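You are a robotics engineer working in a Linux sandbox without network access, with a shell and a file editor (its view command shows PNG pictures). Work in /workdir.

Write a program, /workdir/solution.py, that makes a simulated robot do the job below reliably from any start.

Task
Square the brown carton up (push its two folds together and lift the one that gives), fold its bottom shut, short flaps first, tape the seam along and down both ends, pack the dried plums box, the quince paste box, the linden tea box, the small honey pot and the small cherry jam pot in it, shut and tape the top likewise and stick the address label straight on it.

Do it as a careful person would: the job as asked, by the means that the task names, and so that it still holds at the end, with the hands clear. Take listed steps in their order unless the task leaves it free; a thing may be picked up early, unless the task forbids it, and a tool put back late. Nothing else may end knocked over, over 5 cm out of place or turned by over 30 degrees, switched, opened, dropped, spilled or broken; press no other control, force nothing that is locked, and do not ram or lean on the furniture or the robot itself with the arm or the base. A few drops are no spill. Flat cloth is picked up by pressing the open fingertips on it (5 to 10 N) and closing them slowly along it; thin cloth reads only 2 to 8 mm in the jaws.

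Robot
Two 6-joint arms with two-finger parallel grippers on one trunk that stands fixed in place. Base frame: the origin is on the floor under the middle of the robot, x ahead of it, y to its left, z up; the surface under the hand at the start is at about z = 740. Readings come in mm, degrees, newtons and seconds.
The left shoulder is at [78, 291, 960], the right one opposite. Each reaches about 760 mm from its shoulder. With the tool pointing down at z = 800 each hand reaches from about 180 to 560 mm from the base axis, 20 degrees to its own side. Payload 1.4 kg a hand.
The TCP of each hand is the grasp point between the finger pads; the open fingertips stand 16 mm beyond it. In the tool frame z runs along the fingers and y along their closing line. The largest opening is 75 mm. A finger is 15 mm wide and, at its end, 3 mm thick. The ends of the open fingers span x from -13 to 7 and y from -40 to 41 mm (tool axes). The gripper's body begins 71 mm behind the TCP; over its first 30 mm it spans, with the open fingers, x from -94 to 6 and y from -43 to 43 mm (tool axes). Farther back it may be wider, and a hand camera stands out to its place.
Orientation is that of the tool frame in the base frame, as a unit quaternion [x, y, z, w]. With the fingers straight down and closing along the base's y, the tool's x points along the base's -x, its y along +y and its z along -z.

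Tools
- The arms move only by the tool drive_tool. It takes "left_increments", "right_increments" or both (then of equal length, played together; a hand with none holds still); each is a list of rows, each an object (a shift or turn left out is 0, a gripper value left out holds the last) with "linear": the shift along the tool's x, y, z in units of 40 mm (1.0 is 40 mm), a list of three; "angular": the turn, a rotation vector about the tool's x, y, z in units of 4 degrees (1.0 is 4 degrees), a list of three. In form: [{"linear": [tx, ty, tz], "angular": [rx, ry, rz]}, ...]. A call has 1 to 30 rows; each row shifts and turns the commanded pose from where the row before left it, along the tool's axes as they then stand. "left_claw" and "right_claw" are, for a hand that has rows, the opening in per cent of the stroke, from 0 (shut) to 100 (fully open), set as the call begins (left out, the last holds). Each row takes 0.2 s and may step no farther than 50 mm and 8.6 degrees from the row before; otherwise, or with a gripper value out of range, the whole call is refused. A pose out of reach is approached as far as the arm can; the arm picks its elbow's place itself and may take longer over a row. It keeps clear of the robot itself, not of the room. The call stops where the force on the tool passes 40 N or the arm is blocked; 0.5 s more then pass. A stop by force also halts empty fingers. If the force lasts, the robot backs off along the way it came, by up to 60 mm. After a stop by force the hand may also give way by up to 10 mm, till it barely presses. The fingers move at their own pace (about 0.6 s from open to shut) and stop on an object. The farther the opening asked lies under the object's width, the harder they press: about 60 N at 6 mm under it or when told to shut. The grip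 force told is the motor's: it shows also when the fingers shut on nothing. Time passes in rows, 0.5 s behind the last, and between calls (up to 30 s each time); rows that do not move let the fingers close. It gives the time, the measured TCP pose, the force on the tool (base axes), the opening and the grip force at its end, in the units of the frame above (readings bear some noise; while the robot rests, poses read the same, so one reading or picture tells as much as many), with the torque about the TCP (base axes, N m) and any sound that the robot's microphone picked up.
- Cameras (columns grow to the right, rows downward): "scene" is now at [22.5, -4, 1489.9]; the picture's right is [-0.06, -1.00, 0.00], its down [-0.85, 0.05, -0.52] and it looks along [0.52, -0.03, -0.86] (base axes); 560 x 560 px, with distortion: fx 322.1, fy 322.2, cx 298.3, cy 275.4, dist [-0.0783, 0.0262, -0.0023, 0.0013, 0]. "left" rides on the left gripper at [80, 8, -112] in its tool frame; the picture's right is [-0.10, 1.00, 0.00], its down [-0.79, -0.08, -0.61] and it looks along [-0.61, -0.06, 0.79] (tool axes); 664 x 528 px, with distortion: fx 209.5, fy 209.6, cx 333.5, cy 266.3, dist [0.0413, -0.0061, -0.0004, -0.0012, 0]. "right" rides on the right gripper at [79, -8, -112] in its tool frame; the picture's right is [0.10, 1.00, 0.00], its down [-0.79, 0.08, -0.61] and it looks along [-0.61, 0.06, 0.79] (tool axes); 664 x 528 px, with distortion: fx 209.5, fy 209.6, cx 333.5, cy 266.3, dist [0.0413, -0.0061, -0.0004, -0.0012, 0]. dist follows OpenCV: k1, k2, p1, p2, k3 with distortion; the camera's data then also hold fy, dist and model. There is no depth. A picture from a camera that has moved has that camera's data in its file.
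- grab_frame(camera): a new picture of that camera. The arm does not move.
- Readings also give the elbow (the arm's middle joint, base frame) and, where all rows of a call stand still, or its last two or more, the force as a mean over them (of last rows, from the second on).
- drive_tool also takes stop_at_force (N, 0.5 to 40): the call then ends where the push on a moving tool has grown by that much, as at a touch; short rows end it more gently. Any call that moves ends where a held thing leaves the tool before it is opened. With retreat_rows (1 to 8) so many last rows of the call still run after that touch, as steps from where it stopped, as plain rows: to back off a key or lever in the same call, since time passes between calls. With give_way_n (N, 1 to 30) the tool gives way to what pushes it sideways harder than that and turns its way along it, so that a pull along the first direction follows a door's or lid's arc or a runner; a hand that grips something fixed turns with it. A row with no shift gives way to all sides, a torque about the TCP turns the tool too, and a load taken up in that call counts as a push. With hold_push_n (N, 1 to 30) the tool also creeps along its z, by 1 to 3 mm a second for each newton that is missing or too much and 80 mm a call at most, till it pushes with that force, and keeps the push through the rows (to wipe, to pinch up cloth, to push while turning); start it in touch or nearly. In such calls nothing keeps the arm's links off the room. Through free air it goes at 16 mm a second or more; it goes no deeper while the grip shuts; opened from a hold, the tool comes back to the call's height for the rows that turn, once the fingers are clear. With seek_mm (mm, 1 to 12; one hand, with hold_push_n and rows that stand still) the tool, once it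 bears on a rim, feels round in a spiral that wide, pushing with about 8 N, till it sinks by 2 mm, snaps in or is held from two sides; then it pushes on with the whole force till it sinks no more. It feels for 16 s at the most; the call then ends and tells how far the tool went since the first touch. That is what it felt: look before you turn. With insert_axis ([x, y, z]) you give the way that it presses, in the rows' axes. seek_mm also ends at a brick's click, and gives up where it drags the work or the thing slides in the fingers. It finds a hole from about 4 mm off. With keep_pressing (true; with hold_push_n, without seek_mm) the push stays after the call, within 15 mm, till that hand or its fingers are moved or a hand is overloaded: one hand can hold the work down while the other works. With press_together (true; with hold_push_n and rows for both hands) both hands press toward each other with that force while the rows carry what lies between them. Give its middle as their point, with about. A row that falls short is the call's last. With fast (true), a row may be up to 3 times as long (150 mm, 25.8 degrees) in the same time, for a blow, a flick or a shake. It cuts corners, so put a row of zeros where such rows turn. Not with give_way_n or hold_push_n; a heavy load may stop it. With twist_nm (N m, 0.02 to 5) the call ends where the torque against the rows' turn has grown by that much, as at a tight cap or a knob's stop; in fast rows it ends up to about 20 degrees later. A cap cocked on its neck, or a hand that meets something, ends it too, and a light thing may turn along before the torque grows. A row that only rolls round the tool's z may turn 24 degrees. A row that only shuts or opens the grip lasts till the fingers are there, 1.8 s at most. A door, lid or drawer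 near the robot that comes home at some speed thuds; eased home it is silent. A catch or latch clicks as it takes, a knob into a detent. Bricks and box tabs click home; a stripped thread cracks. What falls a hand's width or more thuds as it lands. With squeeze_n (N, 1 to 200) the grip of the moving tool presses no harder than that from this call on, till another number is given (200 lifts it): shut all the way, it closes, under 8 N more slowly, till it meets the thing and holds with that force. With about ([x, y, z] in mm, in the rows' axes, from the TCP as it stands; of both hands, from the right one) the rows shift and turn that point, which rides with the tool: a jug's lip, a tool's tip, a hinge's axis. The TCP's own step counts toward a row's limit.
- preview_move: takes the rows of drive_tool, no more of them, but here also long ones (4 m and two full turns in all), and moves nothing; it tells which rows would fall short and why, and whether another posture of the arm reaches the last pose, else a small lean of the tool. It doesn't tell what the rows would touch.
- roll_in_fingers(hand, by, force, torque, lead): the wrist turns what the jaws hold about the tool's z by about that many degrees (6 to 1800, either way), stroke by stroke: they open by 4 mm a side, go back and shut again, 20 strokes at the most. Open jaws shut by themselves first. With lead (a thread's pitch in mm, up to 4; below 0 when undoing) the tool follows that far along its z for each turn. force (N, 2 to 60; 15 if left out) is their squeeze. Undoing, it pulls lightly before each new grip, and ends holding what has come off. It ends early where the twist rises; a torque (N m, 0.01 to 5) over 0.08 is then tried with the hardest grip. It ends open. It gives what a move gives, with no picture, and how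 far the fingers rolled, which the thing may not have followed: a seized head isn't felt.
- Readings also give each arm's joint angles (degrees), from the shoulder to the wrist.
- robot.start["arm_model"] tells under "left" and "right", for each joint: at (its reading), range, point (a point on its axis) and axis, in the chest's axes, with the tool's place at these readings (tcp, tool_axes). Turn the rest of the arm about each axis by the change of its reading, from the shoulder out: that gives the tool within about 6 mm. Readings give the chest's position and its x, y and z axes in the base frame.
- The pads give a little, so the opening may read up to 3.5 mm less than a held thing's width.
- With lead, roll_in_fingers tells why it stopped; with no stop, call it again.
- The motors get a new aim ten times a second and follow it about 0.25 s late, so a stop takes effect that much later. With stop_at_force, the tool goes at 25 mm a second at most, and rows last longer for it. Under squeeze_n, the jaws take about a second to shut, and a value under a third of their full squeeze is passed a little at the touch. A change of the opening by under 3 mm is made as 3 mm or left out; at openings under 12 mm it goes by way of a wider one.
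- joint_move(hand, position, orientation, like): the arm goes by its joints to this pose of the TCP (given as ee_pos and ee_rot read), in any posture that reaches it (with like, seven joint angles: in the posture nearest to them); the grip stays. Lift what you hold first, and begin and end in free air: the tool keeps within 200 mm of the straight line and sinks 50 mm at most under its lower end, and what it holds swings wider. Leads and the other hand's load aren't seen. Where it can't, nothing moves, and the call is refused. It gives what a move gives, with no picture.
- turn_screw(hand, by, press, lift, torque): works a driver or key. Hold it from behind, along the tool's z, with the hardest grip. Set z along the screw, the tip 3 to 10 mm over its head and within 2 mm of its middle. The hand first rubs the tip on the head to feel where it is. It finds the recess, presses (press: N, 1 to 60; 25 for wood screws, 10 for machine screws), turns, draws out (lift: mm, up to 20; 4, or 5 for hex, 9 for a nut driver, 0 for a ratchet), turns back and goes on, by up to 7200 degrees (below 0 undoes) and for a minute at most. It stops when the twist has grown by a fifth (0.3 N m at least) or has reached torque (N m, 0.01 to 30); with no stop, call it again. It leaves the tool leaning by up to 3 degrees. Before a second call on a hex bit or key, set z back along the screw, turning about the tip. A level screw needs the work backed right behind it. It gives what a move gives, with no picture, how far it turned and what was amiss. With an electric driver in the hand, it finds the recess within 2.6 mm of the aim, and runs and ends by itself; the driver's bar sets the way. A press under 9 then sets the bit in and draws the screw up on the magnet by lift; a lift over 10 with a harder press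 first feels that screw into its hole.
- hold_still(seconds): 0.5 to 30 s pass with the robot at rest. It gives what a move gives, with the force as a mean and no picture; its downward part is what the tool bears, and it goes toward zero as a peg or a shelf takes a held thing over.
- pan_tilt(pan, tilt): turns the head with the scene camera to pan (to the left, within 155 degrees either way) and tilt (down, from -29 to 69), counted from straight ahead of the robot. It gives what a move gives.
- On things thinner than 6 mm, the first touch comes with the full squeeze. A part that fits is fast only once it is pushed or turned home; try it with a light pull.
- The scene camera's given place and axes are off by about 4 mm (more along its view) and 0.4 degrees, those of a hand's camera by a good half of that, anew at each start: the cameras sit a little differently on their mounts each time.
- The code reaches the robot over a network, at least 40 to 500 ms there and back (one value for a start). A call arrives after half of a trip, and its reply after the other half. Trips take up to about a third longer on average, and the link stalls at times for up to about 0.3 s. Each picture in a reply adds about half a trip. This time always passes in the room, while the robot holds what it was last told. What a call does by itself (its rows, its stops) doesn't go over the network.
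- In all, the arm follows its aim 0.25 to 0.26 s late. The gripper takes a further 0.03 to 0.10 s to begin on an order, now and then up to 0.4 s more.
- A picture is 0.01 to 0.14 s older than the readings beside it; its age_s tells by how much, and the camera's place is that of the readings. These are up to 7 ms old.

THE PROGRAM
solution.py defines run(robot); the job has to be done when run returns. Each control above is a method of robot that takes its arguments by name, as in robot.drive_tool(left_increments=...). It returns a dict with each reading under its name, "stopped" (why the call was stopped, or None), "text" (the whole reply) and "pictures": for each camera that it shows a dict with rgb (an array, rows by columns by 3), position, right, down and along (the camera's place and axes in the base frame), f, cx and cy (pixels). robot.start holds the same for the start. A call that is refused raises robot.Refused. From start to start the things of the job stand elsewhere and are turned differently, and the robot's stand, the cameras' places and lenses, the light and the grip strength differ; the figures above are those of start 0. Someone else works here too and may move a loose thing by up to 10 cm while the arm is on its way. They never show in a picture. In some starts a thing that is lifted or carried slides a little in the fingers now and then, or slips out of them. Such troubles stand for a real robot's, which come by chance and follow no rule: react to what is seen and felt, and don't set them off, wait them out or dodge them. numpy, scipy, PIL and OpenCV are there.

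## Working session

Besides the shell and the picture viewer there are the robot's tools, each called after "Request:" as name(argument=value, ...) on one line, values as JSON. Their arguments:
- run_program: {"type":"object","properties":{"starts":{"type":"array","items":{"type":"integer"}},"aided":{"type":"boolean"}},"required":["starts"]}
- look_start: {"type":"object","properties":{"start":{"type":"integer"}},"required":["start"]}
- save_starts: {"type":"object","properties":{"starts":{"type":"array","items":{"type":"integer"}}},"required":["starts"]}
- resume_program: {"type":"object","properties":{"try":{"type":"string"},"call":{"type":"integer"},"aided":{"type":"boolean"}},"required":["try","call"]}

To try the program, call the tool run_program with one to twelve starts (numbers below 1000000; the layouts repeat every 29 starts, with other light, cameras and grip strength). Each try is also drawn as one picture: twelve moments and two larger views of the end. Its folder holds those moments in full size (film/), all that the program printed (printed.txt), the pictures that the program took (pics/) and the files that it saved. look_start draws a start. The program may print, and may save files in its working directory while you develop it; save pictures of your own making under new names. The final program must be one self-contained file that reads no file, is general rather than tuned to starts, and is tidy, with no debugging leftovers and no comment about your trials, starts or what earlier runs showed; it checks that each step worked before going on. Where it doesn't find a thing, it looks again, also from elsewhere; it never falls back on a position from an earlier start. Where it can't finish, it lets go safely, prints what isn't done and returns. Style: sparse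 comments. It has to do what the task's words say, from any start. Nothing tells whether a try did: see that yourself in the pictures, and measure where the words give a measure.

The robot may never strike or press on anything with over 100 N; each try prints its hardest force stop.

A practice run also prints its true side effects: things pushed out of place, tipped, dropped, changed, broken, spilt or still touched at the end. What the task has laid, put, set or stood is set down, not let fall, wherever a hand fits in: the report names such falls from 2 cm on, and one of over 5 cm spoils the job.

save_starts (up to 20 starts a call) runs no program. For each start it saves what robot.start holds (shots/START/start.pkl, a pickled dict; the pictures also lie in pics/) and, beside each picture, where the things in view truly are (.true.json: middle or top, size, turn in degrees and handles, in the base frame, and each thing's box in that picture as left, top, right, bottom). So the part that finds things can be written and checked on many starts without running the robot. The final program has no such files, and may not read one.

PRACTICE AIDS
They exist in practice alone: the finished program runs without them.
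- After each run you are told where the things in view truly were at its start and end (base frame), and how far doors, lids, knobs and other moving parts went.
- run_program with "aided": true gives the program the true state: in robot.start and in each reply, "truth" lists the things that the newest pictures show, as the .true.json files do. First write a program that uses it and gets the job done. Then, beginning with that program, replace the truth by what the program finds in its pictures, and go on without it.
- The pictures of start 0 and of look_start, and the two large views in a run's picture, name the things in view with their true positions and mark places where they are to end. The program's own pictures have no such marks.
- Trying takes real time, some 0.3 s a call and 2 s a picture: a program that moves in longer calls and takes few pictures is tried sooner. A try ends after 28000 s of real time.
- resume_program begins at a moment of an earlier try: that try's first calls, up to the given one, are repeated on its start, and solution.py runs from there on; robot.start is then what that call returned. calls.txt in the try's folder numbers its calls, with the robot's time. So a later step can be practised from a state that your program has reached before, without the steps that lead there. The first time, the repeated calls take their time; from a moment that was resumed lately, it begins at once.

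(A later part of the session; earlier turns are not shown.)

```bash
cd /workdir && cat src/e_eyes.py dev/spy.py dev/ds.py dev/old.py solution.py
```

```text
from d_view import *


# ---------------------------------------------------------------- the things

def drum(x, y, radius, low, high):
    return [block(frame([x, y, (low + high) / 2], turn(Z, yaw)), [1.96 * radius, .53 * radius, high - low]) for yaw in range(0, 180, 30)]


def flat_carton():
    """Seen with the long wall of its lower layer on the left; x runs from its bottom flaps to its top flaps."""
    blocks = []
    for a, b, wall in (([-35, 1.75], [185, 1.75], 50.7), ([-185, 11], [35, 11], 50.7), ([35, 11], [185, 5.5], 47.2), ([-185, 7], [-35, 1.75], 47.2)):
        a, b = np.r_[0, a], np.r_[0, b]
        middle, width = frame((a + b) / 2, np.c_[X, unit(b - a), np.cross(X, unit(b - a))]), np.linalg.norm(b - a)
        blocks.append(block(middle, [2 * wall, width, CARD]))
        blocks += [block(middle @ frame(X * end * (wall + FLAP / 2)), [FLAP, width - 6, CARD]) for end in (-1, 1)]
    return blocks


def cuboid(low, high):
    return block(frame(np.add(low, high) / 2), np.subtract(high, low))


class Thing:
    """Something that stands on the table. It is known by marks, blocks of one colour, and maybe by spots of another colour."""

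    def __init__(self, name, tint, marks, body, yaws, second=None):
        self.name, self.tint, self.marks, self.body, self.yaws, self.second = name, tint, marks, body, yaws, second
        self.size, self.pose, self.sign = body[0][1] * 2, None, second[0] if tint == 'any' else tint


def packet(name, tint, length, width, height):
    body = [cuboid([-length / 2, -width / 2, 0], [length / 2, width / 2, height])]
    ring = [[x * (length / 2 - 1), y * (width / 2 - 1), height / 2] for x, y in itertools.product(np.linspace(-1, 1, 5), repeat=2) if max(abs(x), abs(y)) == 1]
    return Thing(name, 'any', body, body, range(0, 180, 10), (tint, ring))


def pot(name, lid):
    ring = [level(way) * 24 + Z * 40 for way in range(0, 360, 20)]
    return Thing(name, 'white', drum(0, 0, 19, 42.5, 43.5), [cuboid([-26, -26, 0], [26, 26, 43])], [0], (lid, ring))


def all_things():
    around = range(0, 360, 8)
    return (Thing('tape gun', 'red', [cuboid([-88, -10, 14.5], [40, 9, 43.5]), *drum(100, 26, 36.5, 53, 54)],
                  [cuboid([-88, -11, 0], [45, 11, 45]), cuboid([45, -30, 0], [155, 81, 58]), cuboid([150, -46, 0], [219, 10, 58])], around),
            Thing('address label', 'white', [cuboid([-57, -38, 74.8], [57, 38, 75.2])],
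                  [cuboid([-34, -60, 0], [86, 60, 75]), cuboid([-57, -38, 70], [0, 38, 75])], around,
                  ('slate', grid([45, 65, 75], [-50, -44, 44, 50], 73).reshape(-1, 3))),
            packet('dried plums box', 'purple', 85, 52, 36), packet('linden tea box', 'green', 75, 50, 40),
            packet('quince paste box', 'yellow', 75, 48, 28), pot('honey pot', 'yellow'), pot('cherry jam pot', 'red'))


FLAT = flat_carton()
LEAFLET = [block(frame(axes=turn(Y, 28)) @ frame([1, 0, 149]), [2, 420, 298])]
LOOK_UP = unit([0, -.37, 1])      # the middle of what the fingers leave clear of a hand camera's picture


# ---------------------------------------------------------------- looking

def diverse(postures, start, count):
    """Some of the postures that differ most, in an order that is short to go through."""
    scaled, picked = postures / [20, 20, 25, 25, 20, 50], []
    for _ in range(min(count, len(postures))):
        picked.append(np.linalg.norm(scaled[:, None] - scaled[picked], axis=-1).min(1).argmax() if picked else
                      np.abs(scaled - scaled.mean(0)).sum(1).argmin())
    while picked:
        start = postures[picked.pop(np.abs(postures[picked] - start).max(1).argmin())]
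        yield start


class Eyes(Mover):
    def __init__(self, robot):
        super().__init__(robot)
        self.greens, self.head, self.head_error, self.table, self.leaflet = {}, None, np.zeros(6), None, None
        self.gun, self.label, *self.goods = all_things()

    def look(self, camera='scene'):
        if camera != 'scene':
            self.wait(.5)
        picture = self.robot.grab_frame(camera=camera)['pictures'][camera]
        balls = [arm.balls(arm.q)[0] for arm in self.arms.values() if arm.side != camera]
        if camera == 'scene':
            pose = nudge(camera_pose(picture), self.head_error)
        else:
            arm = self.arms[camera]
            pose, hand = arm.pose @ arm.lens, np.vstack([hand_balls(arm.width), arm.load])
            hand = hand[np.linalg.norm(hand[:, :3] - arm.lens[:3, 3], axis=1) > 70]
            balls.append(np.c_[apply(arm.pose, hand[:, :3]), hand[:, 3]])
        view = View(picture, pose, np.vstack(balls), self.greens.get(camera))
        self.greens[camera] = view.green
        return view

    def seek(self, name, finder, hands=True):
        """Hands pictures to the finder until it finds something: with the head turned this way and that, then from the hands."""
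        for pan, tilt in ((0, 56), (0, 56), (14, 52), (-14, 60)):
            if (pan, tilt) != self.head:
                self.take(self.robot.pan_tilt(pan=pan, tilt=tilt))
                self.head = pan, tilt
            found = finder(self.look())
            if found is not None:
                return found
        for y in (400, -400, 150, -150) if hands else ():
            arm = self.left if y > 0 else self.right
            for q in diverse(self.outlooks(arm, [self.table[0][0, 3] - 120, y, TABLE], 330, 450), arm.aim, 2):
                self.travel(arm, q)
                found = finder(self.look(arm.side))
                if found is not None:
                    return found
        raise Trouble('%s is not in view' % name)

    def park(self, *arms):
        for arm in arms or self.arms.values():
            self.travel(arm, [-60, -10, 85, 78, 90, 0], pace=8)

    def outlooks(self, arm, target, near=260, far=400, scatter=(30, 50, 0)):
        """Joint angles from which the hand's camera has a clear look at a place."""
        axes = ATTITUDES[ATTITUDES[:, 2, 2] < -.5]
        axes = axes[self.dice.integers(len(axes), size=3000)]
        sight = axes @ arm.lens[:3, :3] @ LOOK_UP
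        eyes = target + self.dice.normal(size=(3000, 3)) * scatter - sight * self.dice.uniform(near, far, (3000, 1))
        q, reach = arm.joints(place_tool(axes, eyes, arm.lens[:3, 3]))
        q = q[(reach > 8) & (sight[:, 2] < -.65)][:500]
        return q[self.room(arm, q, 35) > 0] if len(q) else q

    def find_flat(self, view):
        found = []
        for _, middle, _ in patches(view, 'card', 50000, TABLE + 8, self.tabletop(view)):
            _, *guess = search(view, [cuboid([-126, -185, 0], [126, 185, 8])], 'card', middle, 100, 12.5, range(0, 180, 4))
            for yaw in 0, 180:
                values, share = fit([view], lambda v: moved(stand(*v), FLAT), np.add(guess, [0, 0, yaw]), [30, 30, 10], 'card', (8, 5, 3, 2))
                slots = apply(stand(*values), grid([-110, -95, -80, -65, 65, 80, 95, 110], 35 + np.arange(-9, 10), 12))
                light = np.nanmean(view.at(view.colour, slots)[..., 2], 0)
                found.append((share + np.median(light) - light[5:-5].min(), stand(*values)))
        score, pose = max(found, key=lambda f: f[0], default=(0, None))
        return pose if score > .6 else None

    def tabletop(self, view, margin=0):
        return view.cover([(self.table[0], self.table[1] + [margin, margin, 0])])

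    def find_table(self, view):
        spots = grid(np.arange(100, 1200, 5), np.arange(-900, 900, 5), TABLE)
        top = (view.at(view.tint('table') * view.clear, spots, 0) > .5).astype(np.uint8)
        top = cv2.morphologyEx(top, cv2.MORPH_OPEN, np.ones((13, 13)))
        parts = ndimage.label(top)[0]
        points = spots[(np.bincount(parts.ravel())[parts] > 1500) & (top > 0)][:, :2]
        if len(points) < 8000:
            return None
        middle, size, yaw = cv2.minAreaRect(points.astype(np.float32))
        size = size if abs(wrap(yaw, 180)) < 45 else size[::-1]
        self.table = block(stand(*middle, wrap(yaw, 90)), [*size, 1])
        self.blocks['table'] = [block(self.table[0] @ frame(-Z * 50), [*size, 100])]
        return True

    def find_leaflet(self, view):
        lower = [(LEAFLET[0][0] @ frame([0, 0, -99]), np.array([1, 210, 50]))]
        middle = apply(self.table[0], [80, 0, 0])[:2]
        _, *guess = max(search(view, lower, 'white', middle + [0, y], 140, 14, range(-24, 25, 4), 'table') for y in (-140, 140))
        values, share = fit([view], lambda v: moved(stand(*v), LEAFLET), guess, [10, 10, 3], 'white', (4, 3, 2))
        if share < .25:
            return None
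        self.leaflet = stand(*values)
        self.blocks['leaflet'] = moved(self.leaflet, [(LEAFLET[0][0] @ frame([30, 0, 0]), LEAFLET[0][1] + [30, 0, 0])])
        return True

    def match(self, view, thing, middle, spread):
        """How well the thing matches the view at the best pose near a place, and that pose."""
        def second(pose):
            return view.at(view.tint(thing.second[0]), apply(pose, thing.second[1]), 0).mean() if thing.second else 1

        score, *guess = search(view, thing.marks, thing.tint, middle, spread, max(3, spread / 5), thing.yaws)
        values, share = fit([view], lambda v: moved(stand(*v), thing.marks), guess, [6, 6, 6], thing.tint, (4, 3, 2), step=5)
        pose = max((stand(*values) @ frame(axes=turn(Z, yaw)) for yaw in (0, 180)), key=second)
        score = search(view, thing.marks, thing.tint, pose[:2, 3], 0, 1, [spot(pose)[2]])[0]
        return (score + share) / 2 * min(1, second(pose) * 4), pose

    def find(self, view, thing):
        """Looks for the thing all over the table; whether it was found."""
        region = self.tabletop(view, 20) * (1 - view.cover(moved(self.leaflet, LEAFLET)))
        area = thing.marks[0][1][:2].prod() * 4 * (3 if len(thing.yaws) == 1 else 1)
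        height = thing.marks[0][0][2, 3] + thing.marks[0][1][2] / 2
        spread = 90 if thing is self.gun else 20
        tries = [self.match(view, thing, middle, spread) for size, middle, _ in patches(view, thing.sign, area * .3, TABLE + height, region)[:9] if size < area * 5]
        score, pose = max(tries, key=lambda t: t[0], default=(0, None))
        if score > .45:
            self.place(thing, pose)
        return score > .45

    def place(self, thing, pose):
        thing.pose = pose
        self.blocks[thing.name] = [] if pose is None else moved(pose, thing.body)

    def calibrate(self, views, readings, flat):
        """Fits the arms' and cameras' errors to views of the flat carton: the scene camera's, then each hand's at its joint readings."""
        arms = list(self.arms.values())
        lenses, head = [arm.lens for arm in arms], views[0].pose

        def cameras(values):
            self.head_error, poses = values[3:9], [nudge(head, values[3:9])]
            for arm, lens, (offset, mount, base) in zip(arms, lenses, values[9:].reshape(2, 3, 6)):
                arm.offset, arm.lens = offset, lens @ nudge(np.eye(4), mount)
                place, astray = arm.nominal([[5, 20, 100, 60, 90, 5] + offset * k for k in (0, 1)])[:, :3, 3]
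                arm.base = nudge(frame(place), base) @ frame(-astray)
                poses += list(arm.forward(readings[arm] + arm.slack(readings[arm])) @ arm.lens)
            return poses

        spread = np.r_[20, 20, 5, 4, 4, 5, .4, .4, .4, np.tile([.5, .8, .6, 3.5, 2, 4, 2.5, 2.5, 3, .25, .25, .25, 3, 3, 3, .25, .8, .3], 2)]
        values, share = fit(views, lambda v: moved(stand(*v[:3]), FLAT), np.r_[spot(flat), np.zeros(42)], spread, 'card',
                            (45, 30, 20, 12, 8, 5, 4, 3), cameras, worth=25, step=12)
        cameras(values if share > .6 else values * 0)
        for arm in arms:
            arm.aim = arm.q
        return stand(*values[:3]) if share > .6 else None

    def survey(self):
        """Finds the table and calibrates on the flat carton, whose pose it returns."""
        self.blocks['things'] = [cuboid([150, -700, TABLE], [900, 700, TABLE + 80])]
        self.blocks['leaflet'] = [block(frame([560, 0, TABLE], turn(Y, 35)) @ frame([50, 0, 170]), [100, 900, 340])]
        self.park()
        self.seek('the table', lambda view: self.find_table(view) and self.find_leaflet(view), hands=False)
        for _ in range(3):
            flat, views, readings = self.seek('the flat carton', self.find_flat, hands=False), [], {}
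            for arm in self.arms.values():
                for q in diverse(self.outlooks(arm, flat[:3, 3]), arm.aim, 9):
                    self.travel(arm, q, pace=8)
                    views.append(self.look(arm.side))
                    readings.setdefault(arm, []).append(arm.read_q)
                self.park(arm)
            views.insert(0, self.look())
            again = self.find_flat(views[0])
            if again is not None and np.abs(gap(flat, again)).max() < 5:
                flat = self.calibrate(views, {arm: np.array(q) for arm, q in readings.items()}, again)
                if flat is not None:
                    return flat
        raise Trouble('the cameras do not agree on the flat carton')
"""dev harness: logging, truth, shots, checkpoints and resume"""
import sys,pickle,glob,traceback,time,os; sys.path[:0]=['/workdir/src','/workdir/dev']
import numpy as np,cv2
np.set_printoptions(precision=1,suppress=True,linewidth=190)
LOG=None
def log(*a):
    global LOG
    LOG=LOG or open('log.txt','w'); print(*a,file=LOG,flush=True)
class Spy:
    def __init__(s,robot): s.real=robot; s.start=robot.start; s.Refused=robot.Refused; s.n=0; s.truth={}; s.last=robot.start; s.time=robot.start['time']; s.see(robot.start)
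    def see(s,r): s.truth.update({t['name']:t for t in r.get('truth') or []})
    def __getattr__(s,name):
        def call(**k):
            r=getattr(s.real,name)(**k); s.n+=1; s.last=r; s.time=r.get('time',s.time)
            if name not in('preview_move','grab_frame'):
                extra=[l for l in r['text'].split('\n') if l and not l.startswith(('left_','right_','time','chest','head','left joints','right joints','stops so far'))]
                extra=[l for l in extra if 'rip' not in l or 'snap' in l]
                if extra: log('   TEXT',s.n,*[e[:150] for e in extra])
            return r
        return call
def pack_picture(p): return dict(p,rgb=cv2.imencode('.png',np.asarray(p['rgb']))[1])
def unpack_picture(p): return dict(p,rgb=cv2.imdecode(p['rgb'],1))
"""survey dataset helpers"""
import sys,pickle,glob; sys.path[:0]=['/workdir/src','/workdir/dev']
import numpy as np
from lay import layout
from d_view import *
np.set_printoptions(precision=2,suppress=True,linewidth=200)
def load(n):
    st,sh=pickle.load(open(glob.glob('/workdir/runs/*_start%d/survey.pkl'%n)[0],'rb')); T=layout(n%29)
    for s in sh: T.update({t['name']:t for t in s[3] or []})
    return st,sh,T
def flat_truth(T):
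    t=T['brown carton inside']; w=T.get('brown carton'); 
    if w: return frame([*w['centre'][:2],740],turn(Z,w['yaw']+90))@frame([0,-75,0])
    return frame([*t['top'][:2],740],turn(Z,t['yaw']+90))@frame([45,-75,0])
def pose(t): return frame(t['centre'],turn(Z,t['yaw']))
SETS=sorted({int(f.split('start')[1].split('/')[0]) for f in glob.glob('/workdir/runs/*/survey.pkl')})
from e_eyes import *
import time
def replay(n,cls=None):
    st,sh,T=load(n)
    class M:
        start=st
        def grab_frame(s,camera): return {'pictures':{camera:s.pic}}
    m=M(); b=(cls or Eyes)(m); shots=[]; b.wait=lambda t:None
    for c,p,R,_ in sh:
        for h,a in b.arms.items(): a.read_q,a.read_pose,a.width=R[h]
        m.pic=p; v=b.look(c); a=b.arms.get(c); shots.append((a,a.read_q if a else None,v))
    return b,shots,T
from PIL import Image
def over(v,blocks,tint=None,reach=3,scale=1,crop=None,**k):
    """picture with the model's outline (cyan), found edges (red) and hidden parts (blue)"""
    im=np.clip(v.rgb-6,0,255).astype('u1'); im[v.clear<.5]=im[v.clear<.5]//2+np.array([0,0,70],'u1')
    P=v.project(outline(blocks,v.pose[:3,3],3)[0]) if blocks else np.zeros((0,2)); o=np.zeros(2)
    if crop:
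        C=np.clip(P,0,660); m=(C.min(0)+C.max(0))/2; r=max(np.ptp(C,axis=0).max()*.6,15); o=np.round(m-r); n=int(2*r); scale=crop/n
        im=np.array(Image.fromarray(im).crop([*o.astype(int),*(o+n).astype(int)]))
    im=cv2.resize(im,(crop,crop),interpolation=cv2.INTER_CUBIC) if crop else cv2.resize(im,None,fx=scale,fy=scale,interpolation=cv2.INTER_AREA if scale<1 else cv2.INTER_CUBIC)
    def dots(P,c,r):
        for p in ((P-o+.5)*scale-.5).round().astype(int): cv2.circle(im,tuple(int(x) for x in np.clip(p,-9,9999)),r,c,-1)
    dots(P,(0,255,255),0)
    if tint: dots(find_edges(v,blocks,tint,reach,**k)[2],(255,0,0),1)
    return im
def sheet(ims,cols,out='/workdir/dev/m.png'):
    h=max(i.shape[0] for i in ims); w=max(i.shape[1] for i in ims); W=np.zeros((h*-(-len(ims)//cols),w*min(cols,len(ims)),3),'u1')
    for k,i in enumerate(ims): W[k//cols*h:k//cols*h+i.shape[0],k%cols*w:k%cols*w+i.shape[1]]=i
    Image.fromarray(W).save(out)
def cal(b,shots,K): return b.calibrate([s[2] for s in shots],{a:np.array([q for x,q,_ in shots if x is a]) for a in b.arms.values()},K)
def calibrated(n,cls=None):
    b,shots,T=replay(n,cls); b.find_table(shots[0][2]); arms,b.head_error,K,poses=pickle.load(open('/tmp/cal%d.pkl'%n,'rb'))
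    for h,a in b.arms.items(): vars(a).update(vars(arms[h]))
    for s,p in zip(shots,poses): s[2].pose=p
    return b,[s[2] for s in shots],T,K
def thing_truth(T,name):
    t=next((t for n,t in T.items() if n.endswith(name)),None)
    if t is None: return None
    p=stand(*t['centre'][:2],t['yaw'])
    return p@frame([-65.3,-16,0]) if 'gun' in name else p@frame(axes=turn(Z,90)) if 'label' in name else p
def thing_err(T,t):
    p=thing_truth(T,t.name)
    if p is None or t.pose is None: return None
    e=spot(t.pose)-spot(p); e[2]=0 if 'pot' in t.name else wrap(e[2],180 if 'box' in t.name else 360); return e
"""old start-12 shots with truth"""
from ds import *
def truth_box(T,a0=90):
    a=next((t['now'] for n,t in T.items() if n.endswith(('left wall','right wall'))),None) or next((180-t['now'] for n,t in T.items() if n.endswith('back wall')),a0)
    c,n=np.cos(np.radians(a)),np.sin(np.radians(a)); k=153.
    mid={'front':np.array([0,k/2]),'back':np.array([k*c,k/2-k*n]),'left':np.array([-111.5+k*c/2,k/2-k*n/2]),'right':np.array([111.5+k*c/2,k/2-k*n/2])}
    P,Q=[],[]; fl={}
    for nm,t in T.items():
        w=nm.split()
        if nm=='brown carton': P.append([0,k/2,0]); Q.append(t['centre'])
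        elif nm=='brown carton inside': P.append([0,0,-44.5]); Q.append(t['top'])
        elif nm.endswith('wall'): P.append([*mid[w[2]],0]); Q.append(t['centre'])
        elif nm.endswith('flap'): P.append([*mid[w[2]],(51 if w[2] in('front','back') else 47)*(1 if w[3]=='top' else -1)]); Q.append(t['pivot']); fl[w[2][0]+w[3][0]]=t['now']
    P,Q=np.array(P),np.array(Q); R=Rotation.align_vectors(Q-Q.mean(0),P-P.mean(0))[0].as_matrix()
    B=frame(Q.mean(0)-R@P.mean(0),R); U=an=None
    if abs(B[2,2])>.99:
        x=B[:3,0]*np.sign(B[1,0]); U=frame(apply(B,[k*c/2,0,0]),turn(Z,heading(x))); e='t' if B[2,2]>0 else 'b'; an={}
        for w,d in(('r',X),('l',-X),('f',Y),('b',-Y)):
            f=tuple(int(round(v)) for v in(U[:3,:3].T@B[:3,:3]@d)[:2]); an[f]=fl.get(w+e)
    return B,a,U,an
def shots(run):
    st=pickle.load(open('/workdir/shots/12/start.pkl','rb')); arms={h:Arm(st,h) for h in SIDES}
    for f in sorted(glob.glob('/workdir/runs/%03d_start12/shot*.pkl'%run)):
        c,p,T,H,truth=pickle.load(open(f,'rb'))
        if c!='scene' or not truth: continue
        balls=[]
        for h,a in arms.items(): a.width=H[h][1]; balls.append(a.balls(a.joints(H[h][0])[0])[0])
        yield f[-6:-4],View(p,T,np.vstack(balls),np.array([-.12,-.15,4.8])),{t['name']:t for t in truth}
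import sys; sys.path[:0]=['/workdir/src','/workdir/dev']
from spy import *
from e_eyes import *
class J(Eyes):
    shots=[]
    def look(s,c='scene'):
        v=super().look(c); g=s.robot.last; p=g['pictures'][c]
        s.shots.append((c,p,{h:(a.read_q,a.read_pose,a.width) for h,a in s.arms.items()},g.get('truth')))
        if c!='scene': a=s.arms[c]; log(c,gap(a.read_pose@a.lens,camera_pose(p)),p['age_s'])
        return v
def run(robot):
    t0=time.time(); b=J(Spy(robot))
    try:
        flat=b.survey(); log(spot(flat),b.left.offset,b.right.offset); b.look()
    finally:
        st=dict(robot.start); st.pop('truth',None)
        pickle.dump((st,b.shots),open('survey.pkl','wb')); print('%.0f'%(time.time()-t0))
```

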